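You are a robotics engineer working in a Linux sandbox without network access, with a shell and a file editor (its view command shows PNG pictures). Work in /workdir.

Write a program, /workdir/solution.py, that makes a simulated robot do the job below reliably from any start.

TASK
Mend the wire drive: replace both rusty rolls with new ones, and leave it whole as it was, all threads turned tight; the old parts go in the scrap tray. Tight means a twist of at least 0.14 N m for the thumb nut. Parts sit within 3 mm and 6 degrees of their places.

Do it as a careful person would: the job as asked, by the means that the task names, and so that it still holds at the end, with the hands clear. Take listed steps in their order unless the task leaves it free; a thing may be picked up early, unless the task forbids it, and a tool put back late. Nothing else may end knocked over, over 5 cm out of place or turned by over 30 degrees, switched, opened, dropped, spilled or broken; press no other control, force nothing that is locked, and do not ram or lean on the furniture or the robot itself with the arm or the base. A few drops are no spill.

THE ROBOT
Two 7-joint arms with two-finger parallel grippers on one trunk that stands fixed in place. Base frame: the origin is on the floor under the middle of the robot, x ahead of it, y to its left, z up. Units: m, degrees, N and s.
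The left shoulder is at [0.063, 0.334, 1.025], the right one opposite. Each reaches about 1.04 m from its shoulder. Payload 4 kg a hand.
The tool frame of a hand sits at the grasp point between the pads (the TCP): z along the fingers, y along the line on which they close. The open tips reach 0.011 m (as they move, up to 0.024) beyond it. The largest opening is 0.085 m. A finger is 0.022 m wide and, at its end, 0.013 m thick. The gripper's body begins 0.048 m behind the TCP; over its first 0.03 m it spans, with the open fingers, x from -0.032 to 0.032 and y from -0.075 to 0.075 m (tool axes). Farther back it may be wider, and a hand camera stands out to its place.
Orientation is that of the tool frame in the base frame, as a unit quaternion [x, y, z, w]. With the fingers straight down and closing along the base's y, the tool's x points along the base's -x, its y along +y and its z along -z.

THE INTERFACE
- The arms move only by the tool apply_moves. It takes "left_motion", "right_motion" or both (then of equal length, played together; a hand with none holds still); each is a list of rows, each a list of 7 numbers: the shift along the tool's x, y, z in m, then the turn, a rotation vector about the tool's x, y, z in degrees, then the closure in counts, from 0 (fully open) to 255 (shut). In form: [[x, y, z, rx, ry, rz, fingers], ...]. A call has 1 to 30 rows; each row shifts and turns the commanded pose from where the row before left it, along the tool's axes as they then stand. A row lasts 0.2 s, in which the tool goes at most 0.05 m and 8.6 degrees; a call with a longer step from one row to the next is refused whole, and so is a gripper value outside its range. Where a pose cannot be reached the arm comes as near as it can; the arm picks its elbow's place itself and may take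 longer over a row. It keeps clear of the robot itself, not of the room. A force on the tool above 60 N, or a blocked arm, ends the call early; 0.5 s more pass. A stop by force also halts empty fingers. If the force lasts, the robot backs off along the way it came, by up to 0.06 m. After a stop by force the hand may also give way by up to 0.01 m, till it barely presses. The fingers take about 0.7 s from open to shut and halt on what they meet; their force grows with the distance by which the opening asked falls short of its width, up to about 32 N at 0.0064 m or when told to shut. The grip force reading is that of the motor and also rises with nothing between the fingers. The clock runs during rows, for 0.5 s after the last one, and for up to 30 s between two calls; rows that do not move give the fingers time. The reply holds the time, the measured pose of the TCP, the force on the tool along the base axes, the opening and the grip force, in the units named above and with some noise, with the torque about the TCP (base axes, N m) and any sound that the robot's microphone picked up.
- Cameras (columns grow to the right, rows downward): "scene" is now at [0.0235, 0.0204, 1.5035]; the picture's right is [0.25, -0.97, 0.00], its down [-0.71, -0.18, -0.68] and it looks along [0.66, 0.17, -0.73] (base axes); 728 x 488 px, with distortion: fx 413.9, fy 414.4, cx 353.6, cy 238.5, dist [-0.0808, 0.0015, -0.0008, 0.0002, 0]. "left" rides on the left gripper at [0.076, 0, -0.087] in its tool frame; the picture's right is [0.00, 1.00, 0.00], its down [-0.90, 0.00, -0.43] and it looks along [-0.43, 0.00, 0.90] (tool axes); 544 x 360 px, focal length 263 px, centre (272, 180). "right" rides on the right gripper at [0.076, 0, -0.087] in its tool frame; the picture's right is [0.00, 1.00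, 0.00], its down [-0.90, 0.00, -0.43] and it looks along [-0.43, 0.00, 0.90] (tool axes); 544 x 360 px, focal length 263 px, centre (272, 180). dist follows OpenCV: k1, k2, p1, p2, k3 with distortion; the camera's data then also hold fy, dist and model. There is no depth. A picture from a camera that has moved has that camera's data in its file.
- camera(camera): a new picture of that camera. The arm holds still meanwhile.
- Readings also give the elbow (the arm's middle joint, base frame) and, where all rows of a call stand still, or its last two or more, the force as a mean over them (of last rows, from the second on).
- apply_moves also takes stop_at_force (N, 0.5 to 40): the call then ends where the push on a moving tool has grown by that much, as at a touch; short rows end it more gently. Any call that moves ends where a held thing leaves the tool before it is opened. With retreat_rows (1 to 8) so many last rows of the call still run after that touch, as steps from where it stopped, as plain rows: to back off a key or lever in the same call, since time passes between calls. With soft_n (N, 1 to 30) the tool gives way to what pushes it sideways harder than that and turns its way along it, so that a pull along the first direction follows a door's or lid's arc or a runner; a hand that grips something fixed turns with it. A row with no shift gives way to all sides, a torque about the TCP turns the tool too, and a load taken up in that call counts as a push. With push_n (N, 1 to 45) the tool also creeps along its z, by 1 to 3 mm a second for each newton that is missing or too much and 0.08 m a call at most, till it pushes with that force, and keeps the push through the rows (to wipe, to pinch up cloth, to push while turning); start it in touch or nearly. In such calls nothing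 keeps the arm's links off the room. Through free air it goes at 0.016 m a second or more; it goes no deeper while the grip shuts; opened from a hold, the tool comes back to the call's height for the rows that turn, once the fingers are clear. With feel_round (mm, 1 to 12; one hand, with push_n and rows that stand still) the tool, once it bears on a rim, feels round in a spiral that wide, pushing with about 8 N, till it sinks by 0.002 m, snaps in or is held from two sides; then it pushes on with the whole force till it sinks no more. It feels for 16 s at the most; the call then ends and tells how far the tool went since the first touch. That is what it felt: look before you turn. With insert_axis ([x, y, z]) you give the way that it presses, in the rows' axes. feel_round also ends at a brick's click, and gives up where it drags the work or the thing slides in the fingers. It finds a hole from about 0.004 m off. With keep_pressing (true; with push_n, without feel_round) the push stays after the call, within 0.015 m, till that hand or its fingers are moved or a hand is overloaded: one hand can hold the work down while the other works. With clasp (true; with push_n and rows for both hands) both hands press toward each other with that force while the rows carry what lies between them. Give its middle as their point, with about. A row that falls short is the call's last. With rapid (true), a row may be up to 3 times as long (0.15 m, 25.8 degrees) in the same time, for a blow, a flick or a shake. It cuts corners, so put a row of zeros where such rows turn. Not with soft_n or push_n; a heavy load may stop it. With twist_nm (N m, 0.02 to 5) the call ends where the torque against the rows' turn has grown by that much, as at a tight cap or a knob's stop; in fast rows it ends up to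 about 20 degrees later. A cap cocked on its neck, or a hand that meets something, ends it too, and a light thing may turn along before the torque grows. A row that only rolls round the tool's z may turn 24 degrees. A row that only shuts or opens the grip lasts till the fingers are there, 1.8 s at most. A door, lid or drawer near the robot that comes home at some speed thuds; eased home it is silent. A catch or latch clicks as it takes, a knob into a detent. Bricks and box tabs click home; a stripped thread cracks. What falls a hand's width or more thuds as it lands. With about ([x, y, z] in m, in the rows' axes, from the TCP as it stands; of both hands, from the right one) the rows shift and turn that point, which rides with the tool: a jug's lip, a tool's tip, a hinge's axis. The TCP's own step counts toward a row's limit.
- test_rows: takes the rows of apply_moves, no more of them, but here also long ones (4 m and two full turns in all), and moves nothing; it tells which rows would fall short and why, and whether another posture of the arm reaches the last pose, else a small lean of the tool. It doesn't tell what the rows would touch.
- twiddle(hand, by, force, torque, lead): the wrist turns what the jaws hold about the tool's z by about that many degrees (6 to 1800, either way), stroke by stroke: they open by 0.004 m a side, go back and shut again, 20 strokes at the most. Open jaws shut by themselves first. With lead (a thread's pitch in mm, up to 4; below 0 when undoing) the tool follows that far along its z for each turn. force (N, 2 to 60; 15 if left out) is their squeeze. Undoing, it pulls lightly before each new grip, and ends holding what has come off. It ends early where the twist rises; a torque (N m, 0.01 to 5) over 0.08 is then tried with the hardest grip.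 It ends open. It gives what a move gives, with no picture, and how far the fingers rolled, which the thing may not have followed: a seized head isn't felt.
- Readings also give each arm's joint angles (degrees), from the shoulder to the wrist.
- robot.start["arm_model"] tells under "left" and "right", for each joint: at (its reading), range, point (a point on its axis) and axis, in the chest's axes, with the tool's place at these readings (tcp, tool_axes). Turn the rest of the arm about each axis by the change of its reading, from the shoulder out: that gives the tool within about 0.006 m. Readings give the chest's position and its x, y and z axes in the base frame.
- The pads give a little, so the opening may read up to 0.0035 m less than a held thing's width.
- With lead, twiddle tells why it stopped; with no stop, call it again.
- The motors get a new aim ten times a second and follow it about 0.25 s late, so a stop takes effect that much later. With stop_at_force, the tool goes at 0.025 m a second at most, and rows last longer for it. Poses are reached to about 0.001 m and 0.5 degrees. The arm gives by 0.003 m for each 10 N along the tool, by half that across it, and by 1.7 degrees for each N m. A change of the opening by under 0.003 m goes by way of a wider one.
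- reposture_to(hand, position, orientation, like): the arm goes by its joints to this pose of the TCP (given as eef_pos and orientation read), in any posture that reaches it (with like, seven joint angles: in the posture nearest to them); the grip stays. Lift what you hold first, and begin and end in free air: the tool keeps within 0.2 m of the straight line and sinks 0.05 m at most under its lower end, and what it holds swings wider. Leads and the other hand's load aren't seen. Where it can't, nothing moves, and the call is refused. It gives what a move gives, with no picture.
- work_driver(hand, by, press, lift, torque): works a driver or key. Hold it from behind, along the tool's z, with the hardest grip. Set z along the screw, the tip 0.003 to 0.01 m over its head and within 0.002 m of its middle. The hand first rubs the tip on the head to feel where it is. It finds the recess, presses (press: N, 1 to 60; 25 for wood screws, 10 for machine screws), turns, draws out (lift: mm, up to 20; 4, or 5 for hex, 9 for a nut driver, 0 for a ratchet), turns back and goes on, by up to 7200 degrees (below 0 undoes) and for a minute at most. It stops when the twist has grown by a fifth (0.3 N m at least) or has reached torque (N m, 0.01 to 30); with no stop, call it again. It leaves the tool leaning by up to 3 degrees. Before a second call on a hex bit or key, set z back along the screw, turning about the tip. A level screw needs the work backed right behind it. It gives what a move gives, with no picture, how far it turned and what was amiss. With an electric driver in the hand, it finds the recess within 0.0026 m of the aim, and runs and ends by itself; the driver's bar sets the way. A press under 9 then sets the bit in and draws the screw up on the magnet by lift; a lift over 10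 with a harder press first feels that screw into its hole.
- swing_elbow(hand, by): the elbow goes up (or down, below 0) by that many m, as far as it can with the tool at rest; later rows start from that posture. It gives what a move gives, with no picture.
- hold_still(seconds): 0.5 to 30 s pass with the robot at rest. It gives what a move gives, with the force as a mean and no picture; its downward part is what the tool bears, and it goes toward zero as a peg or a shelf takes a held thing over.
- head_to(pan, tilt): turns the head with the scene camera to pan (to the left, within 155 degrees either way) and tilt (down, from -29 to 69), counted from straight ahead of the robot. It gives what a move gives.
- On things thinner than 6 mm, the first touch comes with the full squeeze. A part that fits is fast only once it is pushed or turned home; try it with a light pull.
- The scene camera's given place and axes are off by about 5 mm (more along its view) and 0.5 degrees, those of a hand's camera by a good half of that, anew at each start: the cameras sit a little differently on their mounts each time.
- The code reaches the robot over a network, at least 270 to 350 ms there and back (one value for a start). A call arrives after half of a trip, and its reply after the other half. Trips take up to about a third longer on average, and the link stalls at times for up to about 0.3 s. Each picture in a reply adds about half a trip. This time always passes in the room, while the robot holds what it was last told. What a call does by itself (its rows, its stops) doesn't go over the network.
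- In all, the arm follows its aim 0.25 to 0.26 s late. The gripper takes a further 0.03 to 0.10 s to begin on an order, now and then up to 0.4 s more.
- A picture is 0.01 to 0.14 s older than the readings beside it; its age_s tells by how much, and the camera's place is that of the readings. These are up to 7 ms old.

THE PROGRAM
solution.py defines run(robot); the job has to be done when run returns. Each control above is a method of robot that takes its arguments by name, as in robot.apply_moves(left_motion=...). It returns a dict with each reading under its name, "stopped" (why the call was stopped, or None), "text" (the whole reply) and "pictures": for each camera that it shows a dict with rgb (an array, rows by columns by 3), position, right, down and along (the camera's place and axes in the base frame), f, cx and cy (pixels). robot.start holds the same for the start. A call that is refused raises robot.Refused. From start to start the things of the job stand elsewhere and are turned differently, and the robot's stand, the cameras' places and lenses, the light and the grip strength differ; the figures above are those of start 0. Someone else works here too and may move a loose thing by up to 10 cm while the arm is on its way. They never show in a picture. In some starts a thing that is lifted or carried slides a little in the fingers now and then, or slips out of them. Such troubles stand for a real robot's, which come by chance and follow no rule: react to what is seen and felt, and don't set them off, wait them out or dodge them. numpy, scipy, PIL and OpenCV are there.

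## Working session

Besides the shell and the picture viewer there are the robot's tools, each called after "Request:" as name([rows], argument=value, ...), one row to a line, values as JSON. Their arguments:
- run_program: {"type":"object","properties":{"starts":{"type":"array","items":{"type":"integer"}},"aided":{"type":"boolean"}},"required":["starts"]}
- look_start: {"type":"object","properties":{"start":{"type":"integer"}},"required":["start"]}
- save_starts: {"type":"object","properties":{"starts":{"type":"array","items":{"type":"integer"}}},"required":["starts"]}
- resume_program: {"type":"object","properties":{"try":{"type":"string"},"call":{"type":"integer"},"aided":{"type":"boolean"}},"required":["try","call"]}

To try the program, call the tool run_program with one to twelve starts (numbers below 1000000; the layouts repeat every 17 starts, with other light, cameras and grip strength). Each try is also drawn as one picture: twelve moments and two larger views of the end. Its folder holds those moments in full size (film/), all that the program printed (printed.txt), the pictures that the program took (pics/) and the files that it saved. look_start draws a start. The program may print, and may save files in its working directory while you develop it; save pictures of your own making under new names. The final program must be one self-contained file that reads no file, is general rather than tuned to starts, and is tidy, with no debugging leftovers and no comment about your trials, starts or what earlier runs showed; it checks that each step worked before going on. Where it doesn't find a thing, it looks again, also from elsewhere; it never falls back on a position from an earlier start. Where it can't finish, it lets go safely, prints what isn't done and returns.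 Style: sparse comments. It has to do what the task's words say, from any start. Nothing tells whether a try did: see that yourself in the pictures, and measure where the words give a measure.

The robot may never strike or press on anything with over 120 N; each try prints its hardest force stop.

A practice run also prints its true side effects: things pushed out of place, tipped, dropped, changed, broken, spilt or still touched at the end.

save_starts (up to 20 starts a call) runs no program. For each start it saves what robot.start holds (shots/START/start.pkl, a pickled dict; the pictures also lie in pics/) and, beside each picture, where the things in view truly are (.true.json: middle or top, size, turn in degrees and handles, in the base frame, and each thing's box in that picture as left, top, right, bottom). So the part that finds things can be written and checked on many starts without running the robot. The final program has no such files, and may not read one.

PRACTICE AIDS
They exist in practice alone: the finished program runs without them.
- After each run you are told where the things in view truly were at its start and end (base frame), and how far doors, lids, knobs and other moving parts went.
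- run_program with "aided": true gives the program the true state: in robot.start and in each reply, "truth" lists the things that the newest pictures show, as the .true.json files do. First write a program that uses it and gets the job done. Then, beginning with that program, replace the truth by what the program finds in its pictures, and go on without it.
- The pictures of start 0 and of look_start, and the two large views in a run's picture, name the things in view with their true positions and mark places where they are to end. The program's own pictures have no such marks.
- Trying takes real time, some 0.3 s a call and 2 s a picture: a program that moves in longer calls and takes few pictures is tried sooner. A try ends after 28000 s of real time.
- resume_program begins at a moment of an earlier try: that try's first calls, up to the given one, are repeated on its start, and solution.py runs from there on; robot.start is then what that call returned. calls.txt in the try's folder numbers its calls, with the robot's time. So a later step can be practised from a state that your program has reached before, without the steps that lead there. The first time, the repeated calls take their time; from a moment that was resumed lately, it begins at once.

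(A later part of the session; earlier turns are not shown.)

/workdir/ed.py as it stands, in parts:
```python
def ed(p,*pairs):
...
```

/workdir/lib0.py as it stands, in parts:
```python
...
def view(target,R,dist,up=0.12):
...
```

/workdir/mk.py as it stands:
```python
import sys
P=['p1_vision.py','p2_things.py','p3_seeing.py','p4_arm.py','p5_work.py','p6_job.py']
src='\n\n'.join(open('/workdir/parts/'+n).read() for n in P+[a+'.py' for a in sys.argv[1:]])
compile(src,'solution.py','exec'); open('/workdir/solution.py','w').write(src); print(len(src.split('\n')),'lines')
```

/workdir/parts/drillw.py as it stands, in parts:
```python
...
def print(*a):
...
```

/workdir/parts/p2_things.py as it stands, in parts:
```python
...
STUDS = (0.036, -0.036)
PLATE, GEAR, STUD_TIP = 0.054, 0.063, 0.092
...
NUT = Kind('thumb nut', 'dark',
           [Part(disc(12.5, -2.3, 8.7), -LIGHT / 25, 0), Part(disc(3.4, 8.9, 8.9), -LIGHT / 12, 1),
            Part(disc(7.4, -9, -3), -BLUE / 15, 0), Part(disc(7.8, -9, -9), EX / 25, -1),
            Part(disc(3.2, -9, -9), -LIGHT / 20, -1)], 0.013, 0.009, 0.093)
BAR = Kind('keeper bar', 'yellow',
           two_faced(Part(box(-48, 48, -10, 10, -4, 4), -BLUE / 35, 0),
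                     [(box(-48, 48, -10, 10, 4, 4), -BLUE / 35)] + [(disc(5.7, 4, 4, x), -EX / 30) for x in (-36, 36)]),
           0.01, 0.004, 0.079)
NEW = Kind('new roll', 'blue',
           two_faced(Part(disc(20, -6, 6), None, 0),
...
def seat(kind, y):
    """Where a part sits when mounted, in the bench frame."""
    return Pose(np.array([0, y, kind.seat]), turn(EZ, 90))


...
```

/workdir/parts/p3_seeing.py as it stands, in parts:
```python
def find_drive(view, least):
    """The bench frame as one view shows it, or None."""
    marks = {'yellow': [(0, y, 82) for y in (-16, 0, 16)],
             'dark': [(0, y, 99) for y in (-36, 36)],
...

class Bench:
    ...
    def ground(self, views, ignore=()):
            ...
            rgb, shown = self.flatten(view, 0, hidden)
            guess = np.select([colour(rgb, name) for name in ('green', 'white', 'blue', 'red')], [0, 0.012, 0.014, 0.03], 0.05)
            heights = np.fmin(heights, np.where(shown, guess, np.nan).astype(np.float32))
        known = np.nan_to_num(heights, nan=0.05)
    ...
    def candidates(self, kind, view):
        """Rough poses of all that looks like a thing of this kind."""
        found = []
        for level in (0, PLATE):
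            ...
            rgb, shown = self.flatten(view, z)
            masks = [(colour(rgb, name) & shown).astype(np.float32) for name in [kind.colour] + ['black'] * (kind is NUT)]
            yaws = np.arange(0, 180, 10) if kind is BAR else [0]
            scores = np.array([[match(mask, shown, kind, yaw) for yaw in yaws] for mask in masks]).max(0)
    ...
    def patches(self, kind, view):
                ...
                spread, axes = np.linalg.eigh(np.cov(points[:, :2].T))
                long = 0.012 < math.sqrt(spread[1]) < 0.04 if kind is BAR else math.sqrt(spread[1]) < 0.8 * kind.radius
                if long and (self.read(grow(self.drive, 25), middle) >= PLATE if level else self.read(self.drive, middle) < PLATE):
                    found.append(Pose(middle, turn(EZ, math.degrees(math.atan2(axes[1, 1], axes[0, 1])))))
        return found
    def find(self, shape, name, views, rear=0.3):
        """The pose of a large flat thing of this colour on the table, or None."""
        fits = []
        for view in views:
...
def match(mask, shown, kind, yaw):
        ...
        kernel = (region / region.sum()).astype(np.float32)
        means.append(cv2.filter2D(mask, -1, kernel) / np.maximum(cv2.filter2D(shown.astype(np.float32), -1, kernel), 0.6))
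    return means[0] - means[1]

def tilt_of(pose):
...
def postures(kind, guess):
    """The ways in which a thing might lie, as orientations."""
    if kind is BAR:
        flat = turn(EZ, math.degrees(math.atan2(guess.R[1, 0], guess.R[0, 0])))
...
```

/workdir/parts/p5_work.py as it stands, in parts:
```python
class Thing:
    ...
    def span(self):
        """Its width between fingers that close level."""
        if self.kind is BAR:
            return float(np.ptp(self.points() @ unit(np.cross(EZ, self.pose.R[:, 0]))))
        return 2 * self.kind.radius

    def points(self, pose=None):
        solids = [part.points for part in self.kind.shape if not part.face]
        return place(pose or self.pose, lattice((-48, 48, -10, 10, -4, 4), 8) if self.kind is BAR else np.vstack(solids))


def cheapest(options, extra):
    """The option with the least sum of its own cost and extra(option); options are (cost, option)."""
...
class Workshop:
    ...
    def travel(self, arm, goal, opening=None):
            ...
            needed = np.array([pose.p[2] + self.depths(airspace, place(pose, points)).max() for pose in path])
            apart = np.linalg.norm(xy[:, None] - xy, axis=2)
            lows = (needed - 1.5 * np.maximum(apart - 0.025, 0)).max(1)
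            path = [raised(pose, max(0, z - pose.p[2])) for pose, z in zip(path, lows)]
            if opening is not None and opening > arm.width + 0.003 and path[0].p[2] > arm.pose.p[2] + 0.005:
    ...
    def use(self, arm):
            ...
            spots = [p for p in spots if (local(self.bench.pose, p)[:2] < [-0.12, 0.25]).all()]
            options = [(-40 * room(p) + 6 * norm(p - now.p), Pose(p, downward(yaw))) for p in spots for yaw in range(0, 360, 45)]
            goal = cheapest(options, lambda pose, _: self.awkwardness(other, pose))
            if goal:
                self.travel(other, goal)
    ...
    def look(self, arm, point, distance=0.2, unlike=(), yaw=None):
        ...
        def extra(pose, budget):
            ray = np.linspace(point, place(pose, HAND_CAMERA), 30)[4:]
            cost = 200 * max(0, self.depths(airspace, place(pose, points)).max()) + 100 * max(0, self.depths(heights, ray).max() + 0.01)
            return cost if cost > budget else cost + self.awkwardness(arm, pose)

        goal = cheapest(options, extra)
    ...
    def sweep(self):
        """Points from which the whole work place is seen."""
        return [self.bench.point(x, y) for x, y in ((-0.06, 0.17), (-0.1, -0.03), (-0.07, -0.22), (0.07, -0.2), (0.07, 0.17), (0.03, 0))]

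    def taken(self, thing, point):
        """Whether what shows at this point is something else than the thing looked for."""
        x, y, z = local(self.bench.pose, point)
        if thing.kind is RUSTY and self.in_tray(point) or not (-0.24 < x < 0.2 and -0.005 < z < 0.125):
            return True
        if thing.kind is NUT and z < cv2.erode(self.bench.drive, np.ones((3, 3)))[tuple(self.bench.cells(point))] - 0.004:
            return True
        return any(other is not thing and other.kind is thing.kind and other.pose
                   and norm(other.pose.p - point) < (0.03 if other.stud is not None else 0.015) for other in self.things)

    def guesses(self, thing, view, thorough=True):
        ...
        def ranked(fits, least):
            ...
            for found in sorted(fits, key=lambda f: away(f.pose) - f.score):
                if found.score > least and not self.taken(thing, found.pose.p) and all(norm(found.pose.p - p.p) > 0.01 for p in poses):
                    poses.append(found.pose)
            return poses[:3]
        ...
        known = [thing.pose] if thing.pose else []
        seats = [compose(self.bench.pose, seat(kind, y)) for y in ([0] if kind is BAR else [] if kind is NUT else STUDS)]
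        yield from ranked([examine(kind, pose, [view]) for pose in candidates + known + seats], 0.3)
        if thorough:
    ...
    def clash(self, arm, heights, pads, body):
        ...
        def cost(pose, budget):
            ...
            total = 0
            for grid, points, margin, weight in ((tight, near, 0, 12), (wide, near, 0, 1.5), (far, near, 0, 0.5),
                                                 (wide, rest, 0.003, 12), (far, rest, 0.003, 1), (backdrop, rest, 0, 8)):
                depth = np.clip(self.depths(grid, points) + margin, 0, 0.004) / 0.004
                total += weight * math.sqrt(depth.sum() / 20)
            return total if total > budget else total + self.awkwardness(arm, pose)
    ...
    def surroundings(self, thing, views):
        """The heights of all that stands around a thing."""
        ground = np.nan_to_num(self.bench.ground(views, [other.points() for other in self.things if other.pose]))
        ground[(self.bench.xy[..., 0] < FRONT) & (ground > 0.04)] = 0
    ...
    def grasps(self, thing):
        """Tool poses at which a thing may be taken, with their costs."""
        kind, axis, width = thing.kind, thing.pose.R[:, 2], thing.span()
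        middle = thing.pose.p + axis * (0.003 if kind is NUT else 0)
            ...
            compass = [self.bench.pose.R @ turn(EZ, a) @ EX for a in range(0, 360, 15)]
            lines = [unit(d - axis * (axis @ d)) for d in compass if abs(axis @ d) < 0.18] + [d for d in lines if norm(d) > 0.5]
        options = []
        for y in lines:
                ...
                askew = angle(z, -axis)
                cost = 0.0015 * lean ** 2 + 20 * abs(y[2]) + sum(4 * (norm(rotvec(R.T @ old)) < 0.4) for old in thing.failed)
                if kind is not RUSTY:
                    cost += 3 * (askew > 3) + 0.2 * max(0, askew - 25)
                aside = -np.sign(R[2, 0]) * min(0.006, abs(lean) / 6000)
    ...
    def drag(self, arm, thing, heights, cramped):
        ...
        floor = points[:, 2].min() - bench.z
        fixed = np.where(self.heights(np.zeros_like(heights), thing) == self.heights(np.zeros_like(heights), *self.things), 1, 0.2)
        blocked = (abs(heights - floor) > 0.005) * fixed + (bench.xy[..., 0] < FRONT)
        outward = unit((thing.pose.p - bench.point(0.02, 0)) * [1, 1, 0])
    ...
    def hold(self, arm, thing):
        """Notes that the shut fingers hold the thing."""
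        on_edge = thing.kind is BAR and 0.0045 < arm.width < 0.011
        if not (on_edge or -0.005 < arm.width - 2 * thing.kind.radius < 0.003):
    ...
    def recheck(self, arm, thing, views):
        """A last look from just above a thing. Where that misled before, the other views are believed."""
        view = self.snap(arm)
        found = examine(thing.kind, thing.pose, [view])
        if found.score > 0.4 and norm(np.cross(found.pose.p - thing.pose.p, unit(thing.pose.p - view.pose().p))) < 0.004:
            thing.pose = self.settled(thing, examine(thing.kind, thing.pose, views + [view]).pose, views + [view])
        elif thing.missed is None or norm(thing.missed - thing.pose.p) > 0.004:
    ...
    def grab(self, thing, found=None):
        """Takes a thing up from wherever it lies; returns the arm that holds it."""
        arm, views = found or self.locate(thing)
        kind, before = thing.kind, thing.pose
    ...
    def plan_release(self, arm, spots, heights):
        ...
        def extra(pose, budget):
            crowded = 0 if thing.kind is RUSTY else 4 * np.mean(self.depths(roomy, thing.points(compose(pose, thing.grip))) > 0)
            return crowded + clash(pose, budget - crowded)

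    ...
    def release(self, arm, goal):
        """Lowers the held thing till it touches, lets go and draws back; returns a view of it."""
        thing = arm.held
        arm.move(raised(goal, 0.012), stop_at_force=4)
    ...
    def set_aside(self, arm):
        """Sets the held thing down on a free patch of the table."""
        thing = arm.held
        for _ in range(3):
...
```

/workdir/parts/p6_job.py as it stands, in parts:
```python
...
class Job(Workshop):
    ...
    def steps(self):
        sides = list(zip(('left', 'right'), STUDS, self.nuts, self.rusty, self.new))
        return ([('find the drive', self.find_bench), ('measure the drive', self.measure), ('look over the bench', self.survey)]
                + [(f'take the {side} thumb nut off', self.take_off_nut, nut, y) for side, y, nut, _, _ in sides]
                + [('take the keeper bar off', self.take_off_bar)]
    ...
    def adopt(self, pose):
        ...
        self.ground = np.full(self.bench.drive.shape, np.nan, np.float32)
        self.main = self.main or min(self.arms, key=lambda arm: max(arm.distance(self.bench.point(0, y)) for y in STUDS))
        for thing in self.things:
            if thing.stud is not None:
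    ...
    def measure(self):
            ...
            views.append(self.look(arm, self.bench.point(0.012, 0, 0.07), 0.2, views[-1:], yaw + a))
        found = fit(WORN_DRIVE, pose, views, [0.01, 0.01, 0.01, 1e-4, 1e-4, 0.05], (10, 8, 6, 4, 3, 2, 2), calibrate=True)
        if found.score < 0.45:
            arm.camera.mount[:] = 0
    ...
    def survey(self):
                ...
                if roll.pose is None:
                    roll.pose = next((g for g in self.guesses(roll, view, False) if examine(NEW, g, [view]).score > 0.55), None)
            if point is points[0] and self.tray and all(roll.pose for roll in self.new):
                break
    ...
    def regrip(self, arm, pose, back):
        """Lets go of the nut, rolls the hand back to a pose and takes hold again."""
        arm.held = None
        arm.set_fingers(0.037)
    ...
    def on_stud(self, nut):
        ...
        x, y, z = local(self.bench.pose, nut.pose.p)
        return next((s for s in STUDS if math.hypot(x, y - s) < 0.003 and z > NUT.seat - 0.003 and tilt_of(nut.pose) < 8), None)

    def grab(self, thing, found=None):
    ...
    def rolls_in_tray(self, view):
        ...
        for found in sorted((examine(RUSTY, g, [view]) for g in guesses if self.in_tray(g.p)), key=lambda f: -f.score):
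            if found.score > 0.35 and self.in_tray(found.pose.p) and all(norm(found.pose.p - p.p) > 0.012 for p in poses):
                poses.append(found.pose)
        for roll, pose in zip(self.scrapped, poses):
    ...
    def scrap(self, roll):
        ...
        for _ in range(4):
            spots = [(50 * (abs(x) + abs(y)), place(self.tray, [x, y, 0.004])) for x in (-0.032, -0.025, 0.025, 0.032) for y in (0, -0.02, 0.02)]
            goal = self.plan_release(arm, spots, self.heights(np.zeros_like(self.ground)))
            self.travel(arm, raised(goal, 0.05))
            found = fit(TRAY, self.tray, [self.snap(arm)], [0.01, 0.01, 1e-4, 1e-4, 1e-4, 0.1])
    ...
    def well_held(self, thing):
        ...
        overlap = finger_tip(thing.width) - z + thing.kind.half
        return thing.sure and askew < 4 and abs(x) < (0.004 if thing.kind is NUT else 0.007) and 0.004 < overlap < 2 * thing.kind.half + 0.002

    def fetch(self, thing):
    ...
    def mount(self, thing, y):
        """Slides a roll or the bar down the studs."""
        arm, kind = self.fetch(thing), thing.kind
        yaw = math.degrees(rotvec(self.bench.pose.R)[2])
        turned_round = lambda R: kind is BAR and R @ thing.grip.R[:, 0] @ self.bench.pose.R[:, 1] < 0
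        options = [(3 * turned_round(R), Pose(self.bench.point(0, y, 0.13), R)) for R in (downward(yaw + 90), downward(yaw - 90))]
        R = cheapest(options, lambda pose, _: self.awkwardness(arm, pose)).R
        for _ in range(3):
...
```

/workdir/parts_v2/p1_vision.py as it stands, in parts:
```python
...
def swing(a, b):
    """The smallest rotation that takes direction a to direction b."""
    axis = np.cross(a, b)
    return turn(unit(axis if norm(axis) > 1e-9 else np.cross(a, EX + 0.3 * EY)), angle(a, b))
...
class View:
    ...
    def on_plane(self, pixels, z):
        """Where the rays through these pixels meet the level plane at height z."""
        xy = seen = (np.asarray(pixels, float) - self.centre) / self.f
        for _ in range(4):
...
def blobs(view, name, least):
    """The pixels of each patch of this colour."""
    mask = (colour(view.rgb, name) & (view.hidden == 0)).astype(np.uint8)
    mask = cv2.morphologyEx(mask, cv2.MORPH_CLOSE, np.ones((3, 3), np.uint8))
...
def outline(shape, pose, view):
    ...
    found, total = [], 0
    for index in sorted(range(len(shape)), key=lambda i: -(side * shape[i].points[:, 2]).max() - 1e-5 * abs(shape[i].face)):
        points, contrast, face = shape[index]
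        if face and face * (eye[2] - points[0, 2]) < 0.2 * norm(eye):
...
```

```bash
cd /workdir && cp -r parts parts_v3 && cat > tmp/tidy.py <<'EOF'
import sys; sys.path.insert(0,'/workdir')
from ed import ed
ed('p1_vision.py',
'''    for index in sorted(range(len(shape)), key=lambda i: -(side * shape[i].points[:, 2]).max() - 1e-5 * abs(shape[i].face)):
''','''    nearest_first = lambda i: -(side * shape[i].points[:, 2]).max() - 1e-5 * abs(shape[i].face)
    for index in sorted(range(len(shape)), key=nearest_first):
''',
'''    """The smallest rotation that takes direction a to direction b."""
''','',
'''    """The pixels of each patch of this colour."""
''','',
'''        """Where the rays through these pixels meet the level plane at height z."""
''','')
ed('p2_things.py',
'''    """Where a part sits when mounted, in the bench frame."""
''','')
ed('p3_seeing.py',
'''            guess = np.select([colour(rgb, name) for name in ('green', 'white', 'blue', 'red')], [0, 0.012, 0.014, 0.03], 0.05)
''','''            colours = [colour(rgb, name) for name in ('green', 'white', 'blue', 'red')]
            guess = np.select(colours, [0, 0.012, 0.014, 0.03], 0.05)
''',
'''            masks = [(colour(rgb, name) & shown).astype(np.float32) for name in [kind.colour] + ['black'] * (kind is NUT)]
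''','''            names = [kind.colour] + ['black'] * (kind is NUT)
            masks = [(colour(rgb, name) & shown).astype(np.float32) for name in names]
''',
'''                long = 0.012 < math.sqrt(spread[1]) < 0.04 if kind is BAR else math.sqrt(spread[1]) < 0.8 * kind.radius
                if long and (self.read(grow(self.drive, 25), middle) >= PLATE if level else self.read(self.drive, middle) < PLATE):
''','''                size = math.sqrt(spread[1])
                sized = 0.012 < size < 0.04 if kind is BAR else size < 0.8 * kind.radius
                on_drive = self.read(grow(self.drive, 25) if level else self.drive, middle) >= PLATE
                if sized and on_drive == bool(level):
''',
'''        means.append(cv2.filter2D(mask, -1, kernel) / np.maximum(cv2.filter2D(shown.astype(np.float32), -1, kernel), 0.6))
''','''        visible = cv2.filter2D(shown.astype(np.float32), -1, kernel)
        means.append(cv2.filter2D(mask, -1, kernel) / np.maximum(visible, 0.6))
''',
'''    """The bench frame as one view shows it, or None."""
''','',
'''        """Rough poses of all that looks like a thing of this kind."""
''','',
'''        """The pose of a large flat thing of this colour on the table, or None."""
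''','',
'''    """The ways in which a thing might lie, as orientations."""
''','')
ed('p5_work.py',
'''        solids = [part.points for part in self.kind.shape if not part.face]
        return place(pose or self.pose, lattice((-48, 48, -10, 10, -4, 4), 8) if self.kind is BAR else np.vstack(solids))
''','''        if self.kind is BAR:
            return place(pose or self.pose, lattice((-48, 48, -10, 10, -4, 4), 8))
        return place(pose or self.pose, np.vstack([part.points for part in self.kind.shape if not part.face]))
''',
'''            options = [(-40 * room(p) + 6 * norm(p - now.p), Pose(p, downward(yaw))) for p in spots for yaw in range(0, 360, 45)]
''','''            options = [(-40 * room(p) + 6 * norm(p - now.p), Pose(p, downward(yaw)))
                       for p in spots for yaw in range(0, 360, 45)]
''',
'''            cost = 200 * max(0, self.depths(airspace, place(pose, points)).max()) + 100 * max(0, self.depths(heights, ray).max() + 0.01)
''','''            cost = 200 * max(0, self.depths(airspace, place(pose, points)).max())
            cost += 100 * max(0, self.depths(heights, ray).max() + 0.01)
''',
'''        return [self.bench.point(x, y) for x, y in ((-0.06, 0.17), (-0.1, -0.03), (-0.07, -0.22), (0.07, -0.2), (0.07, 0.17), (0.03, 0))]
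''','''        spots = (-0.06, 0.17), (-0.1, -0.03), (-0.07, -0.22), (0.07, -0.2), (0.07, 0.17), (0.03, 0)
        return [self.bench.point(x, y) for x, y in spots]
''',
'''        x, y, z = local(self.bench.pose, point)
        if thing.kind is RUSTY''','''        x, _, z = local(self.bench.pose, point)
        if thing.kind is RUSTY''',
'''        if thing.kind is NUT and z < cv2.erode(self.bench.drive, np.ones((3, 3)))[tuple(self.bench.cells(point))] - 0.004:
            return True
        return any(other is not thing and other.kind is thing.kind and other.pose
                   and norm(other.pose.p - point) < (0.03 if other.stud is not None else 0.015) for other in self.things)
''','''        if thing.kind is NUT and z < self.bench.read(cv2.erode(self.bench.drive, np.ones((3, 3))), point) - 0.004:
            return True
        twins = [other for other in self.things if other is not thing and other.kind is thing.kind and other.pose]
        return any(norm(twin.pose.p - point) < (0.015 if twin.stud is None else 0.03) for twin in twins)
''',
'''                if found.score > least and not self.taken(thing, found.pose.p) and all(norm(found.pose.p - p.p) > 0.01 for p in poses):
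''','''                if found.score > least and not self.taken(thing, found.pose.p) and apart(found.pose, poses, 0.01):
''',
'''        seats = [compose(self.bench.pose, seat(kind, y)) for y in ([0] if kind is BAR else [] if kind is NUT else STUDS)]
''','''        studs = [0] if kind is BAR else [] if kind is NUT else STUDS
        seats = [compose(self.bench.pose, seat(kind, y)) for y in studs]
''',
'''            for grid, points, margin, weight in ((tight, near, 0, 12), (wide, near, 0, 1.5), (far, near, 0, 0.5),
                                                 (wide, rest, 0.003, 12), (far, rest, 0.003, 1), (backdrop, rest, 0, 8)):
''','''            for grid, points, margin, weight in (
                    (tight, near, 0, 12), (wide, near, 0, 1.5), (far, near, 0, 0.5),
                    (wide, rest, 0.003, 12), (far, rest, 0.003, 1), (backdrop, rest, 0, 8)):
''',
'''            lines = [unit(d - axis * (axis @ d)) for d in compass if abs(axis @ d) < 0.18] + [d for d in lines if norm(d) > 0.5]
''','''            across = [unit(d - axis * (axis @ d)) for d in compass if abs(axis @ d) < 0.18]
            lines = across + [d for d in lines if norm(d) > 0.5]
''',
'''                cost = 0.0015 * lean ** 2 + 20 * abs(y[2]) + sum(4 * (norm(rotvec(R.T @ old)) < 0.4) for old in thing.failed)
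''','''                cost = 0.0015 * lean ** 2 + 20 * abs(y[2])
                cost += sum(4 * (norm(rotvec(R.T @ old)) < 0.4) for old in thing.failed)
''',
'''        fixed = np.where(self.heights(np.zeros_like(heights), thing) == self.heights(np.zeros_like(heights), *self.things), 1, 0.2)
''','''        bare = np.zeros_like(heights)
        fixed = np.where(self.heights(bare, thing) == self.heights(bare, *self.things), 1, 0.2)
''',
'''        """A last look from just above a thing. Where that misled before, the other views are believed."""
''','''        """A last look from just above a thing; a second miss at one place is put down to that view."""
''',
'''        if found.score > 0.4 and norm(np.cross(found.pose.p - thing.pose.p, unit(thing.pose.p - view.pose().p))) < 0.004:
''','''        off_sight = norm(np.cross(found.pose.p - thing.pose.p, unit(thing.pose.p - view.pose().p)))
        if found.score > 0.4 and off_sight < 0.004:
''',
'''            crowded = 0 if thing.kind is RUSTY else 4 * np.mean(self.depths(roomy, thing.points(compose(pose, thing.grip))) > 0)
''','''            points = thing.points(compose(pose, thing.grip))
            crowded = 0 if thing.kind is RUSTY else 4 * np.mean(self.depths(roomy, points) > 0)
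''',
'''def cheapest(options, extra):''','''def apart(pose, others, distance):
    return all(norm(pose.p - other.p) > distance for other in others)


def cheapest(options, extra):''',
'''            apart = np.linalg.norm(xy[:, None] - xy, axis=2)
            lows = (needed - 1.5 * np.maximum(apart - 0.025, 0)).max(1)
''','''            gaps = np.linalg.norm(xy[:, None] - xy, axis=2)
            lows = (needed - 1.5 * np.maximum(gaps - 0.025, 0)).max(1)
''',
'''        """The heights of all that stands around a thing."""
''','',
'''        """Tool poses at which a thing may be taken, with their costs."""
''','',
'''        """Notes that the shut fingers hold the thing."""
''','',
'''        """Takes a thing up from wherever it lies; returns the arm that holds it."""
''','',
'''        """Sets the held thing down on a free patch of the table."""
''','',
'''        """Lowers the held thing till it touches, lets go and draws back; returns a view of it."""
''','',
'''        """Points from which the whole work place is seen."""
''','')
ed('p6_job.py',
'''        return ([('find the drive', self.find_bench), ('measure the drive', self.measure), ('look over the bench', self.survey)]
''','''        return ([('find the drive', self.find_bench), ('measure the drive', self.measure)]
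                + [('look over the bench', self.survey)]
''',
'''        self.main = self.main or min(self.arms, key=lambda arm: max(arm.distance(self.bench.point(0, y)) for y in STUDS))
''','''        studs = [self.bench.point(0, y) for y in STUDS]
        self.main = self.main or min(self.arms, key=lambda arm: max(map(arm.distance, studs)))
''',
'''        found = fit(WORN_DRIVE, pose, views, [0.01, 0.01, 0.01, 1e-4, 1e-4, 0.05], (10, 8, 6, 4, 3, 2, 2), calibrate=True)
''','''        spread = [0.01, 0.01, 0.01, 1e-4, 1e-4, 0.05]
        found = fit(WORN_DRIVE, pose, views, spread, (10, 8, 6, 4, 3, 2, 2), calibrate=True)
''',
'''                    roll.pose = next((g for g in self.guesses(roll, view, False) if examine(NEW, g, [view]).score > 0.55), None)
''','''                    guesses = self.guesses(roll, view, thorough=False)
                    roll.pose = next((g for g in guesses if examine(NEW, g, [view]).score > 0.55), None)
''',
'''        return next((s for s in STUDS if math.hypot(x, y - s) < 0.003 and z > NUT.seat - 0.003 and tilt_of(nut.pose) < 8), None)
''','''        standing = z > NUT.seat - 0.003 and tilt_of(nut.pose) < 8
        return next((stud for stud in STUDS if standing and math.hypot(x, y - stud) < 0.003), None)
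''',
'''            if found.score > 0.35 and self.in_tray(found.pose.p) and all(norm(found.pose.p - p.p) > 0.012 for p in poses):
''','''            if found.score > 0.35 and self.in_tray(found.pose.p) and apart(found.pose, poses, 0.012):
''',
'''            spots = [(50 * (abs(x) + abs(y)), place(self.tray, [x, y, 0.004])) for x in (-0.032, -0.025, 0.025, 0.032) for y in (0, -0.02, 0.02)]
''','''            spots = [(50 * (abs(x) + abs(y)), place(self.tray, [x, y, 0.004]))
                     for x in (-0.032, -0.025, 0.025, 0.032) for y in (0, -0.02, 0.02)]
''',
'''        return thing.sure and askew < 4 and abs(x) < (0.004 if thing.kind is NUT else 0.007) and 0.004 < overlap < 2 * thing.kind.half + 0.002
''','''        centred = abs(x) < (0.004 if thing.kind is NUT else 0.007)
        return thing.sure and askew < 4 and centred and 0.004 < overlap < 2 * thing.kind.half + 0.002
''',
'''        options = [(3 * turned_round(R), Pose(self.bench.point(0, y, 0.13), R)) for R in (downward(yaw + 90), downward(yaw - 90))]
''','''        over = self.bench.point(0, y, 0.13)
        options = [(3 * turned_round(R), Pose(over, R)) for R in (downward(yaw + 90), downward(yaw - 90))]
''',
'''        """Lets go of the nut, rolls the hand back to a pose and takes hold again."""
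''','',
'''        """Slides a roll or the bar down the studs."""
''','')
EOF
python3 tmp/tidy.py && python3 mk.py && grep -n '.\{121,\}' solution.py; python3 -m pyflakes solution.py 2>&1 | head; grep -n '#' solution.py; grep -n -i 'trial\|start [0-9]\|earlier\|truth\|debug\|open(' solution.py
```

```text
1686 lines
python3.13: No module named pyflakes
58:# Shapes are lists of convex parts, sized in mm. A part's contrast weighs RGB so that its inside stands out
59:# by 1 or more; a face (+1 or -1) marks a flat figure on that side of the thing.
275:# The drive and its parts. The bench frame lies on the table between the studs: x to the rear, y to the left.
290:# Footprints in mm with their heights.
300:# radius and half: half sizes across and along the axis; seat: height of the middle when mounted.
595:        # The last joint is counted about the tool's z on both arms.
737:        self.stud = stud    # the bench y of its seat while it is mounted
738:        self.grip = None    # its pose in the tool frame while it is held
740:        self.sure = False   # whether the last picture showed how it is held
741:        self.failed = []    # tool orientations that did not get hold of it
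742:        self.missed = None  # where a close look did not show it
783:    # What stands where
815:    # Moving
828:        # Turning the wrist one way swings the elbow out, so that way is spared near the bench's end.
891:    # Looking
1050:    # Taking and setting down
1218:        # A bar held on its edge is let go leaning, and tipped over as the hand leaves.
1341:    # Getting to know the place
1413:    # Taking apart
1536:    # Putting together
1650:        # A weak grip slides round the nut below that mark; the twist that it keeps up then has to do.
```

```bash
cd /workdir && python3 - <<'EOF'
import ast, builtins, symtable
src=open('solution.py').read()
t=symtable.symtable(src,'s','exec')
g={s.get_name() for s in t.get_symbols() if s.is_assigned() or s.is_imported() or s.is_namespace()}
used=set()
def walk(tb):
    for s in tb.get_symbols():
        if s.is_referenced() and s.is_global():
            used.add(s.get_name())
            if s.get_name() not in g and not hasattr(builtins,s.get_name()): print('undefined',s.get_name(),tb.get_name())
        if tb.get_type()=='function' and s.is_local() and s.is_assigned() and not s.is_referenced() and s.get_name()!='_' and not any(s.get_name() in [x.get_name() for x in c.get_symbols() if x.is_free()] for c in tb.get_children()): print('unused',s.get_name(),tb.get_name())
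    for c in tb.get_children(): walk(c)
walk(t)
print('unused globals',g-used)
tree=ast.parse(src)
attrs={n.attr for n in ast.walk(tree) if isinstance(n,ast.Attribute)}
for c in tree.body:
    if isinstance(c,ast.ClassDef):
        for f in c.body:
            if isinstance(f,ast.FunctionDef) and f.name not in attrs and not f.name.startswith('__'): print('unused method',c.name,f.name)
import solution
EOF
```

```text
unused labels blobs
unused stats blobs
unused blob find_drive
unused rgb ground
unused rgb candidates
unused shown candidates
unused mask candidates
unused centre find
unused yaw find
unused flat postures
unused airspace travel
unused side use
unused cost grasps
unused points grasps
unused spots drag
unused cost plan_release
unused offset plan_release
unused turned_round mount
unused over mount
unused globals {'run'}
```

Request:
run_program(starts=[400,401,402,403,404,405,406,407,408,409,410,411])

```text
start 400: the program ran to its end; ended at 959 s after 408 calls; force stops 0; side effects: none; picture: runs/023_start400/film.png
truly, at the start (base frame, m): new roll middle [0.391, -0.626, 0.758], turned 177.0 degrees; new roll middle [0.596, -0.345, 0.746], turned -46.0 degrees; keeper bar middle [0.654, -0.483, 0.819], turned -135.0 degrees; thumb nut middle [0.679, -0.458, 0.833], turned -135.0 degrees; thumb nut middle [0.628, -0.509, 0.833], turned -135.0 degrees; rusty roll middle [0.679, -0.458, 0.809], turned -135.0 degrees; rusty roll middle [0.628, -0.509, 0.809], turned -135.0 degrees; scrap top [0.779, -0.297, 0.744], turned -156.0 degrees; roll board middle [0.465, -0.655, 0.75], turned -127.0 degrees
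truly, at the end (base frame, m): new roll middle [0.68, -0.458, 0.809], turned -92.0 degrees; new roll middle [0.628, -0.508, 0.809], turned 40.0 degrees; keeper bar middle [0.654, -0.483, 0.819], turned -135.0 degrees; thumb nut middle [0.679, -0.458, 0.833], turned 179.0 degrees; thumb nut middle [0.628, -0.509, 0.833], turned -153.0 degrees; rusty roll middle [0.755, -0.307, 0.75], turned -120.0 degrees; rusty roll middle [0.802, -0.285, 0.75], turned -150.0 degrees; scrap top [0.779, -0.297, 0.744], turned -156.0 degrees; roll board middle [0.465, -0.655, 0.75], turned -127.0 degrees; scrap tray middle [0.779, -0.297, 0.755], turned -156.0 degrees
Done: find the drive.
Done: measure the drive.
Done: look over the bench.
Done: take the left thumb nut off.
Done: take the right thumb nut off.
Done: take the keeper bar off.
Done: put the left rusty roll in the scrap tray.
Done: put the right rusty roll in the scrap tray.
Done: fit the left new roll.
Done: fit the right new roll.
Done: put the keeper bar back.
Trying again: the fingers did not close on the thumb nut.
Done: screw the left thumb nut on tight.
Done: screw the right thumb nut on tight.
Done: check the work.

start 401: the program ran to its end; ended at 918 s after 407 calls; force stops 0; side effects: none; picture: runs/023_start401/film.png
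truly, at the start (base frame, m): new roll middle [0.398, -0.48, 0.746], turned 64.0 degrees; new roll middle [0.292, -0.709, 0.746], turned -35.0 degrees; keeper bar middle [0.547, -0.519, 0.819], turned -135.0 degrees; thumb nut middle [0.573, -0.494, 0.833], turned -135.0 degrees; thumb nut middle [0.522, -0.544, 0.833], turned -135.0 degrees; rusty roll middle [0.573, -0.494, 0.809], turned -135.0 degrees; rusty roll middle [0.522, -0.544, 0.809], turned -135.0 degrees; scrap top [0.769, -0.387, 0.744], turned -168.0 degrees; roll board middle [0.393, -0.669, 0.75], turned -135.0 degrees
truly, at the end (base frame, m): new roll middle [0.521, -0.544, 0.809], turned 169.0 degrees; new roll middle [0.573, -0.494, 0.809], turned 40.0 degrees; keeper bar middle [0.547, -0.519, 0.819], turned -135.0 degrees; thumb nut middle [0.573, -0.494, 0.833], turned 128.0 degrees; thumb nut middle [0.522, -0.544, 0.833], turned -139.0 degrees; rusty roll middle [0.745, -0.392, 0.75], turned -150.0 degrees; rusty roll middle [0.796, -0.382, 0.75], turned 180.0 degrees; scrap top [0.769, -0.387, 0.744], turned -168.0 degrees; roll board middle [0.393, -0.669, 0.75], turned -135.0 degrees; scrap tray middle [0.769, -0.387, 0.755], turned -168.0 degrees
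Done: find the drive.
Done: measure the drive.
Done: look over the bench.
Done: take the left thumb nut off.
Done: take the right thumb nut off.
Done: take the keeper bar off.
Done: put the left rusty roll in the scrap tray.
Done: put the right rusty roll in the scrap tray.
Done: fit the left new roll.
Done: fit the right new roll.
Done: put the keeper bar back.
Done: screw the left thumb nut on tight.
Done: screw the right thumb nut on tight.
Done: check the work.

start 402: the program ran to its end; ended at 1058 s after 440 calls; force stops 0; side effects: none; picture: runs/023_start402/film.png
truly, at the start (base frame, m): new roll middle [0.642, 0.029, 0.746], turned 147.0 degrees; new roll middle [0.632, -0.056, 0.746], turned 158.0 degrees; keeper bar middle [0.704, 0.07, 0.819], turned -90.0 degrees; thumb nut middle [0.704, 0.106, 0.833], turned -90.0 degrees; thumb nut middle [0.704, 0.034, 0.833], turned -90.0 degrees; rusty roll middle [0.704, 0.106, 0.809], turned -90.0 degrees; rusty roll middle [0.704, 0.034, 0.809], turned -90.0 degrees; scrap top [0.733, 0.303, 0.744], turned -89.0 degrees; scrap tray middle [0.733, 0.303, 0.755], turned -89.0 degrees
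truly, at the end (base frame, m): new roll middle [0.704, 0.033, 0.809], turned 57.0 degrees; new roll middle [0.703, 0.106, 0.809], turned 172.0 degrees; keeper bar middle [0.704, 0.07, 0.819], turned -90.0 degrees; thumb nut middle [0.704, 0.106, 0.833], turned -118.0 degrees; thumb nut middle [0.704, 0.034, 0.833], turned -94.0 degrees; rusty roll middle [0.732, 0.327, 0.75], turned 90.0 degrees; rusty roll middle [0.734, 0.276, 0.75], turned 60.0 degrees; scrap top [0.733, 0.303, 0.744], turned -89.0 degrees; roll board middle [0.701, -0.145, 0.75], turned -90.0 degrees; scrap tray middle [0.733, 0.303, 0.755], turned -89.0 degrees
Done: find the drive.
Done: measure the drive.
Done: look over the bench.
Done: take the left thumb nut off.
Done: take the right thumb nut off.
Trying again: the keeper bar slipped out.
Done: take the keeper bar off.
Done: put the left rusty roll in the scrap tray.
Done: put the right rusty roll in the scrap tray.
Done: fit the left new roll.
Done: fit the right new roll.
Trying again: the keeper bar has slid in the fingers.
Done: put the keeper bar back.
Done: screw the left thumb nut on tight.
Done: screw the right thumb nut on tight.
Done: check the work.

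start 403: the program ran to its end; ended at 988 s after 404 calls; force stops 0; side effects: none; picture: runs/023_start403/film.png
truly, at the start (base frame, m): new roll middle [0.594, -0.041, 0.752], turned 44.0 degrees; new roll middle [0.572, 0.144, 0.746], turned 107.0 degrees; keeper bar middle [0.704, 0.12, 0.819], turned -90.0 degrees; thumb nut middle [0.704, 0.156, 0.833], turned -90.0 degrees; thumb nut middle [0.704, 0.084, 0.833], turned -90.0 degrees; rusty roll middle [0.704, 0.156, 0.809], turned -90.0 degrees; rusty roll middle [0.704, 0.084, 0.809], turned -90.0 degrees; scrap top [0.747, 0.351, 0.744], turned -69.0 degrees; roll board middle [0.613, -0.111, 0.75], turned -119.0 degrees; scrap tray middle [0.747, 0.351, 0.755], turned -69.0 degrees
truly, at the end (base frame, m): new roll middle [0.704, 0.083, 0.809], turned -105.0 degrees; new roll middle [0.704, 0.157, 0.809], turned 76.0 degrees; keeper bar middle [0.704, 0.12, 0.819], turned -90.0 degrees; thumb nut middle [0.704, 0.156, 0.833], turned 151.0 degrees; thumb nut middle [0.704, 0.084, 0.833], turned -96.0 degrees; rusty roll middle [0.739, 0.376, 0.75], turned 105.0 degrees; rusty roll middle [0.757, 0.329, 0.75], turned 75.0 degrees; scrap top [0.747, 0.351, 0.744], turned -69.0 degrees; roll board middle [0.613, -0.111, 0.75], turned -119.0 degrees; scrap tray middle [0.747, 0.351, 0.755], turned -69.0 degrees
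Done: find the drive.
Done: measure the drive.
Done: look over the bench.
Done: take the left thumb nut off.
Done: take the right thumb nut off.
Done: take the keeper bar off.
Done: put the left rusty roll in the scrap tray.
Done: put the right rusty roll in the scrap tray.
Done: fit the left new roll.
Done: fit the right new roll.
Done: put the keeper bar back.
Done: screw the left thumb nut on tight.
Done: screw the right thumb nut on tight.
Done: check the work.

start 404: the program ran to its end; ended at 924 s after 410 calls; force stops 0; side effects: none; picture: runs/023_start404/film.png
truly, at the start (base frame, m): new roll middle [0.405, -0.401, 0.746], turned 23.0 degrees; new roll middle [0.391, -0.671, 0.756], turned 16.0 degrees; keeper bar middle [0.512, -0.483, 0.819], turned -135.0 degrees; thumb nut middle [0.538, -0.458, 0.833], turned -135.0 degrees; thumb nut middle [0.487, -0.509, 0.833], turned -135.0 degrees; rusty roll middle [0.538, -0.458, 0.809], turned -135.0 degrees; rusty roll middle [0.487, -0.509, 0.809], turned -135.0 degrees; scrap top [0.591, -0.263, 0.744], turned -137.0 degrees; roll board middle [0.387, -0.618, 0.75], turned -128.0 degrees; scrap tray middle [0.591, -0.263, 0.755], turned -137.0 degrees
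truly, at the end (base frame, m): new roll middle [0.538, -0.458, 0.809], turned 98.0 degrees; new roll middle [0.487, -0.51, 0.809], turned 40.0 degrees; keeper bar middle [0.513, -0.484, 0.819], turned -135.0 degrees; thumb nut middle [0.538, -0.458, 0.833], turned 43.0 degrees; thumb nut middle [0.487, -0.509, 0.833], turned 31.0 degrees; rusty roll middle [0.573, -0.28, 0.75], turned -120.0 degrees; rusty roll middle [0.61, -0.245, 0.75], turned -150.0 degrees; scrap top [0.591, -0.263, 0.744], turned -137.0 degrees; roll board middle [0.387, -0.618, 0.75], turned -128.0 degrees; scrap tray middle [0.591, -0.263, 0.755], turned -137.0 degrees
Done: find the drive.
Done: measure the drive.
Done: look over the bench.
Done: take the left thumb nut off.
Done: take the right thumb nut off.
Done: take the keeper bar off.
Done: put the left rusty roll in the scrap tray.
Done: put the right rusty roll in the scrap tray.
Done: fit the left new roll.
Done: fit the right new roll.
Done: put the keeper bar back.
Done: screw the left thumb nut on tight.
Done: screw the right thumb nut on tight.
Done: check the work.

start 405: the program ran to its end; ended at 953 s after 399 calls; force stops 0; side effects: none; picture: runs/023_start405/film.png
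truly, at the start (base frame, m): new roll middle [0.598, 0.105, 0.746], turned -109.0 degrees; new roll middle [0.562, -0.055, 0.746], turned 102.0 degrees; keeper bar middle [0.704, 0.17, 0.819], turned -90.0 degrees; thumb nut middle [0.704, 0.206, 0.833], turned -90.0 degrees; thumb nut middle [0.704, 0.134, 0.833], turned -90.0 degrees; rusty roll middle [0.704, 0.206, 0.809], turned -90.0 degrees; rusty roll middle [0.704, 0.134, 0.809], turned -90.0 degrees; scrap top [0.665, 0.357, 0.744], turned -70.0 degrees; scrap tray middle [0.665, 0.357, 0.755], turned -70.0 degrees
truly, at the end (base frame, m): new roll middle [0.704, 0.133, 0.809], turned 145.0 degrees; new roll middle [0.705, 0.206, 0.809], turned 66.0 degrees; keeper bar middle [0.704, 0.169, 0.819], turned -90.0 degrees; thumb nut middle [0.704, 0.206, 0.833], turned 174.0 degrees; thumb nut middle [0.704, 0.134, 0.833], turned -90.0 degrees; rusty roll middle [0.674, 0.333, 0.75], turned -75.0 degrees; rusty roll middle [0.657, 0.381, 0.75], turned 90.0 degrees; scrap top [0.665, 0.357, 0.744], turned -70.0 degrees; scrap tray middle [0.665, 0.357, 0.755], turned -70.0 degrees; roll board middle [0.701, -0.045, 0.75], turned -90.0 degrees
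Done: find the drive.
Done: measure the drive.
Done: look over the bench.
Done: take the left thumb nut off.
Done: take the right thumb nut off.
Done: take the keeper bar off.
Done: put the left rusty roll in the scrap tray.
Done: put the right rusty roll in the scrap tray.
Trying again: the new roll slipped out.
Done: fit the left new roll.
Done: fit the right new roll.
Done: put the keeper bar back.
Done: screw the left thumb nut on tight.
Done: screw the right thumb nut on tight.
Done: check the work.

start 406: the program ran to its end; ended at 1065 s after 447 calls; force stops 0; side effects: none; picture: runs/023_start406/film.png
truly, at the start (base frame, m): new roll middle [0.619, 0.134, 0.746], turned 164.0 degrees; new roll middle [0.728, -0.17, 0.746], turned -57.0 degrees; keeper bar middle [0.704, 0.12, 0.819], turned -90.0 degrees; thumb nut middle [0.704, 0.156, 0.833], turned -90.0 degrees; thumb nut middle [0.704, 0.084, 0.833], turned -90.0 degrees; rusty roll middle [0.704, 0.156, 0.809], turned -90.0 degrees; rusty roll middle [0.704, 0.084, 0.809], turned -90.0 degrees; scrap top [0.753, 0.353, 0.744], turned -115.0 degrees; roll board middle [0.701, -0.095, 0.75], turned -90.0 degrees
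truly, at the end (base frame, m): new roll middle [0.703, 0.156, 0.809], turned 74.0 degrees; new roll middle [0.705, 0.084, 0.809], turned -135.0 degrees; keeper bar middle [0.704, 0.119, 0.819], turned -90.0 degrees; thumb nut middle [0.704, 0.156, 0.833], turned -142.0 degrees; thumb nut middle [0.704, 0.084, 0.833], turned -107.0 degrees; rusty roll middle [0.744, 0.335, 0.75], turned 75.0 degrees; rusty roll middle [0.766, 0.383, 0.75], turned 45.0 degrees; scrap top [0.753, 0.353, 0.744], turned -115.0 degrees; roll board middle [0.701, -0.095, 0.75], turned -90.0 degrees; scrap tray middle [0.753, 0.353, 0.755], turned -115.0 degrees
Done: find the drive.
Done: measure the drive.
Done: look over the bench.
Done: take the left thumb nut off.
Done: take the right thumb nut off.
Trying again: the keeper bar slipped out.
Done: take the keeper bar off.
Done: put the left rusty roll in the scrap tray.
Done: put the right rusty roll in the scrap tray.
Done: fit the left new roll.
Done: fit the right new roll.
Done: put the keeper bar back.
Trying again: the fingers did not close on the thumb nut.
Done: screw the left thumb nut on tight.
Done: screw the right thumb nut on tight.
Done: check the work.

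start 407: the program ran to its end; ended at 997 s after 454 calls; force stops 0; side effects: none; picture: runs/023_start407/film.png
truly, at the start (base frame, m): new roll middle [0.744, -0.267, 0.75], turned -39.0 degrees; new roll middle [0.567, -0.498, 0.758], turned -57.0 degrees; keeper bar middle [0.653, -0.342, 0.819], turned -135.0 degrees; thumb nut middle [0.679, -0.317, 0.833], turned -135.0 degrees; thumb nut middle [0.628, -0.368, 0.833], turned -135.0 degrees; rusty roll middle [0.679, -0.317, 0.809], turned -135.0 degrees; rusty roll middle [0.628, -0.368, 0.809], turned -135.0 degrees; scrap top [0.779, -0.123, 0.744], turned -165.0 degrees; roll board middle [0.51, -0.455, 0.75], turned -149.0 degrees
truly, at the end (base frame, m): new roll middle [0.628, -0.368, 0.809], turned 130.0 degrees; new roll middle [0.679, -0.317, 0.809], turned 48.0 degrees; keeper bar middle [0.654, -0.342, 0.819], turned -135.0 degrees; thumb nut middle [0.679, -0.317, 0.833], turned -168.0 degrees; thumb nut middle [0.628, -0.368, 0.833], turned 160.0 degrees; rusty roll middle [0.754, -0.132, 0.75], turned -135.0 degrees; rusty roll middle [0.806, -0.116, 0.75], turned 180.0 degrees; scrap top [0.779, -0.123, 0.744], turned -165.0 degrees; roll board middle [0.51, -0.455, 0.75], turned -149.0 degrees; scrap tray middle [0.779, -0.123, 0.755], turned -165.0 degrees
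Done: find the drive.
Done: measure the drive.
Done: look over the bench.
Done: take the left thumb nut off.
Done: take the right thumb nut off.
Done: take the keeper bar off.
Done: put the left rusty roll in the scrap tray.
Done: put the right rusty roll in the scrap tray.
Done: fit the left new roll.
Trying again: the hand did not get where it should.
Done: fit the right new roll.
Done: put the keeper bar back.
Done: screw the left thumb nut on tight.
Done: screw the right thumb nut on tight.
Done: check the work.

start 408: the program ran to its end; ended at 999 s after 418 calls; force stops 0; side effects: none; picture: runs/023_start408/film.png
truly, at the start (base frame, m): new roll middle [0.636, 0.033, 0.746], turned -52.0 degrees; new roll middle [0.619, 0.189, 0.746], turned -20.0 degrees; keeper bar middle [0.704, 0.17, 0.819], turned -90.0 degrees; thumb nut middle [0.704, 0.206, 0.833], turned -90.0 degrees; thumb nut middle [0.704, 0.134, 0.833], turned -90.0 degrees; rusty roll middle [0.704, 0.206, 0.809], turned -90.0 degrees; rusty roll middle [0.704, 0.134, 0.809], turned -90.0 degrees; scrap top [0.622, 0.343, 0.744], turned -66.0 degrees; scrap tray middle [0.622, 0.343, 0.755], turned -66.0 degrees
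truly, at the end (base frame, m): new roll middle [0.704, 0.205, 0.809], turned -166.0 degrees; new roll middle [0.705, 0.134, 0.809], turned -110.0 degrees; keeper bar middle [0.704, 0.171, 0.819], turned -90.0 degrees; thumb nut middle [0.704, 0.206, 0.833], turned -80.0 degrees; thumb nut middle [0.704, 0.134, 0.833], turned -110.0 degrees; rusty roll middle [0.632, 0.318, 0.75], turned -44.0 degrees; rusty roll middle [0.613, 0.364, 0.75], turned -60.0 degrees; scrap top [0.622, 0.343, 0.744], turned -66.0 degrees; scrap tray middle [0.622, 0.343, 0.755], turned -66.0 degrees; roll board middle [0.701, -0.045, 0.75], turned -90.0 degrees; long mitred tube middle [0.651, -0.6, 0.75], turned -180.0 degrees
Done: find the drive.
Done: measure the drive.
Done: look over the bench.
Done: take the left thumb nut off.
Done: take the right thumb nut off.
Done: take the keeper bar off.
Done: put the left rusty roll in the scrap tray.
Done: put the right rusty roll in the scrap tray.
Trying again: the new roll slipped out.
Done: fit the left new roll.
Done: fit the right new roll.
Trying again: the fingers did not close on the keeper bar.
Done: put the keeper bar back.
Done: screw the left thumb nut on tight.
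Done: screw the right thumb nut on tight.
Done: check the work.

start 409: the program ran to its end; ended at 1029 s after 450 calls; force stops 0; side effects: none; picture: runs/023_start409/film.png
truly, at the start (base frame, m): new roll middle [0.719, -0.066, 0.746], turned -51.0 degrees; new roll middle [0.646, 0.157, 0.746], turned 108.0 degrees; keeper bar middle [0.704, 0.22, 0.819], turned -90.0 degrees; thumb nut middle [0.704, 0.256, 0.833], turned -90.0 degrees; thumb nut middle [0.704, 0.184, 0.833], turned -90.0 degrees; rusty roll middle [0.704, 0.256, 0.809], turned -90.0 degrees; rusty roll middle [0.704, 0.184, 0.809], turned -90.0 degrees; scrap top [0.655, 0.433, 0.744], turned -89.0 degrees; scrap tray middle [0.655, 0.433, 0.755], turned -89.0 degrees; roll board middle [0.701, 0.005, 0.75], turned -90.0 degrees
truly, at the end (base frame, m): new roll middle [0.704, 0.184, 0.809], turned -170.0 degrees; new roll middle [0.704, 0.256, 0.809], turned 1.0 degrees; keeper bar middle [0.703, 0.22, 0.819], turned -90.0 degrees; thumb nut middle [0.704, 0.256, 0.833], turned -149.0 degrees; thumb nut middle [0.704, 0.184, 0.833], turned -140.0 degrees; rusty roll middle [0.656, 0.408, 0.75], turned -75.0 degrees; rusty roll middle [0.656, 0.458, 0.75], turned 60.0 degrees; scrap top [0.655, 0.433, 0.744], turned -89.0 degrees; scrap tray middle [0.655, 0.433, 0.755], turned -89.0 degrees; roll board middle [0.701, 0.005, 0.75], turned -90.0 degrees; long mitred tube middle [0.651, -0.55, 0.75], turned -180.0 degrees
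Done: find the drive.
Done: measure the drive.
Done: look over the bench.
Done: take the left thumb nut off.
Done: take the right thumb nut off.
Done: take the keeper bar off.
Done: put the left rusty roll in the scrap tray.
Done: put the right rusty roll in the scrap tray.
Done: fit the left new roll.
Done: fit the right new roll.
Done: put the keeper bar back.
Done: screw the left thumb nut on tight.
Trying again: the thumb nut does not show where it was.
Done: screw the right thumb nut on tight.
Done: check the work.

start 410: the program ran to its end; ended at 982 s after 413 calls; force stops 0; side effects: none; picture: runs/023_start410/film.png
truly, at the start (base frame, m): new roll middle [0.538, -0.125, 0.746], turned 42.0 degrees; new roll middle [0.602, 0.095, 0.746], turned -124.0 degrees; keeper bar middle [0.704, 0.12, 0.819], turned -90.0 degrees; thumb nut middle [0.704, 0.156, 0.833], turned -90.0 degrees; thumb nut middle [0.704, 0.084, 0.833], turned -90.0 degrees; rusty roll middle [0.704, 0.156, 0.809], turned -90.0 degrees; rusty roll middle [0.704, 0.084, 0.809], turned -90.0 degrees; scrap top [0.605, 0.293, 0.744], turned -111.0 degrees; scrap tray middle [0.605, 0.293, 0.755], turned -111.0 degrees; roll board middle [0.701, -0.095, 0.75], turned -90.0 degrees
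truly, at the end (base frame, m): new roll middle [0.705, 0.156, 0.809], turned 57.0 degrees; new roll middle [0.703, 0.084, 0.809], turned 133.0 degrees; keeper bar middle [0.705, 0.12, 0.819], turned -90.0 degrees; thumb nut middle [0.704, 0.156, 0.833], turned 163.0 degrees; thumb nut middle [0.704, 0.084, 0.833], turned -171.0 degrees; rusty roll middle [0.596, 0.268, 0.75], turned -120.0 degrees; rusty roll middle [0.615, 0.315, 0.75], turned 45.0 degrees; scrap top [0.605, 0.293, 0.744], turned -111.0 degrees; scrap tray middle [0.605, 0.293, 0.755], turned -111.0 degrees; roll board middle [0.701, -0.095, 0.75], turned -90.0 degrees
Done: find the drive.
Done: measure the drive.
Done: look over the bench.
Done: take the left thumb nut off.
Done: take the right thumb nut off.
Done: take the keeper bar off.
Done: put the left rusty roll in the scrap tray.
Done: put the right rusty roll in the scrap tray.
Done: fit the left new roll.
Done: fit the right new roll.
Trying again: the keeper bar slipped out.
Done: put the keeper bar back.
Done: screw the left thumb nut on tight.
Done: screw the right thumb nut on tight.
Done: check the work.

start 411: the program ran to its end; ended at 972 s after 421 calls; force stops 0; side effects: none; picture: runs/023_start411/film.png
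truly, at the start (base frame, m): new roll middle [0.689, -0.046, 0.758], turned -39.0 degrees; new roll middle [0.634, 0.194, 0.746], turned -13.0 degrees; keeper bar middle [0.704, 0.17, 0.819], turned -90.0 degrees; thumb nut middle [0.704, 0.206, 0.833], turned -90.0 degrees; thumb nut middle [0.704, 0.134, 0.833], turned -90.0 degrees; rusty roll middle [0.704, 0.206, 0.809], turned -90.0 degrees; rusty roll middle [0.704, 0.134, 0.809], turned -90.0 degrees; scrap top [0.714, 0.432, 0.744], turned -52.0 degrees; scrap tray middle [0.714, 0.432, 0.755], turned -52.0 degrees
truly, at the end (base frame, m): new roll middle [0.704, 0.206, 0.809], turned -83.0 degrees; new roll middle [0.703, 0.134, 0.809], turned -104.0 degrees; keeper bar middle [0.704, 0.169, 0.819], turned -90.0 degrees; thumb nut middle [0.704, 0.206, 0.833], turned -165.0 degrees; thumb nut middle [0.704, 0.134, 0.833], turned -124.0 degrees; rusty roll middle [0.699, 0.452, 0.75], turned 15.0 degrees; rusty roll middle [0.731, 0.413, 0.75], turned 91.0 degrees; scrap top [0.714, 0.432, 0.744], turned -52.0 degrees; roll board middle [0.752, -0.002, 0.75], turned -73.0 degrees; scrap tray middle [0.714, 0.432, 0.755], turned -52.0 degrees; long mitred tube middle [0.651, -0.6, 0.75], turned -180.0 degrees
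Done: find the drive.
Done: measure the drive.
Done: look over the bench.
Done: take the left thumb nut off.
Done: take the right thumb nut off.
Done: take the keeper bar off.
Done: put the left rusty roll in the scrap tray.
Done: put the right rusty roll in the scrap tray.
Done: fit the left new roll.
Done: fit the right new roll.
Done: put the keeper bar back.
Done: screw the left thumb nut on tight.
Done: screw the right thumb nut on tight.
Done: check the work.
```

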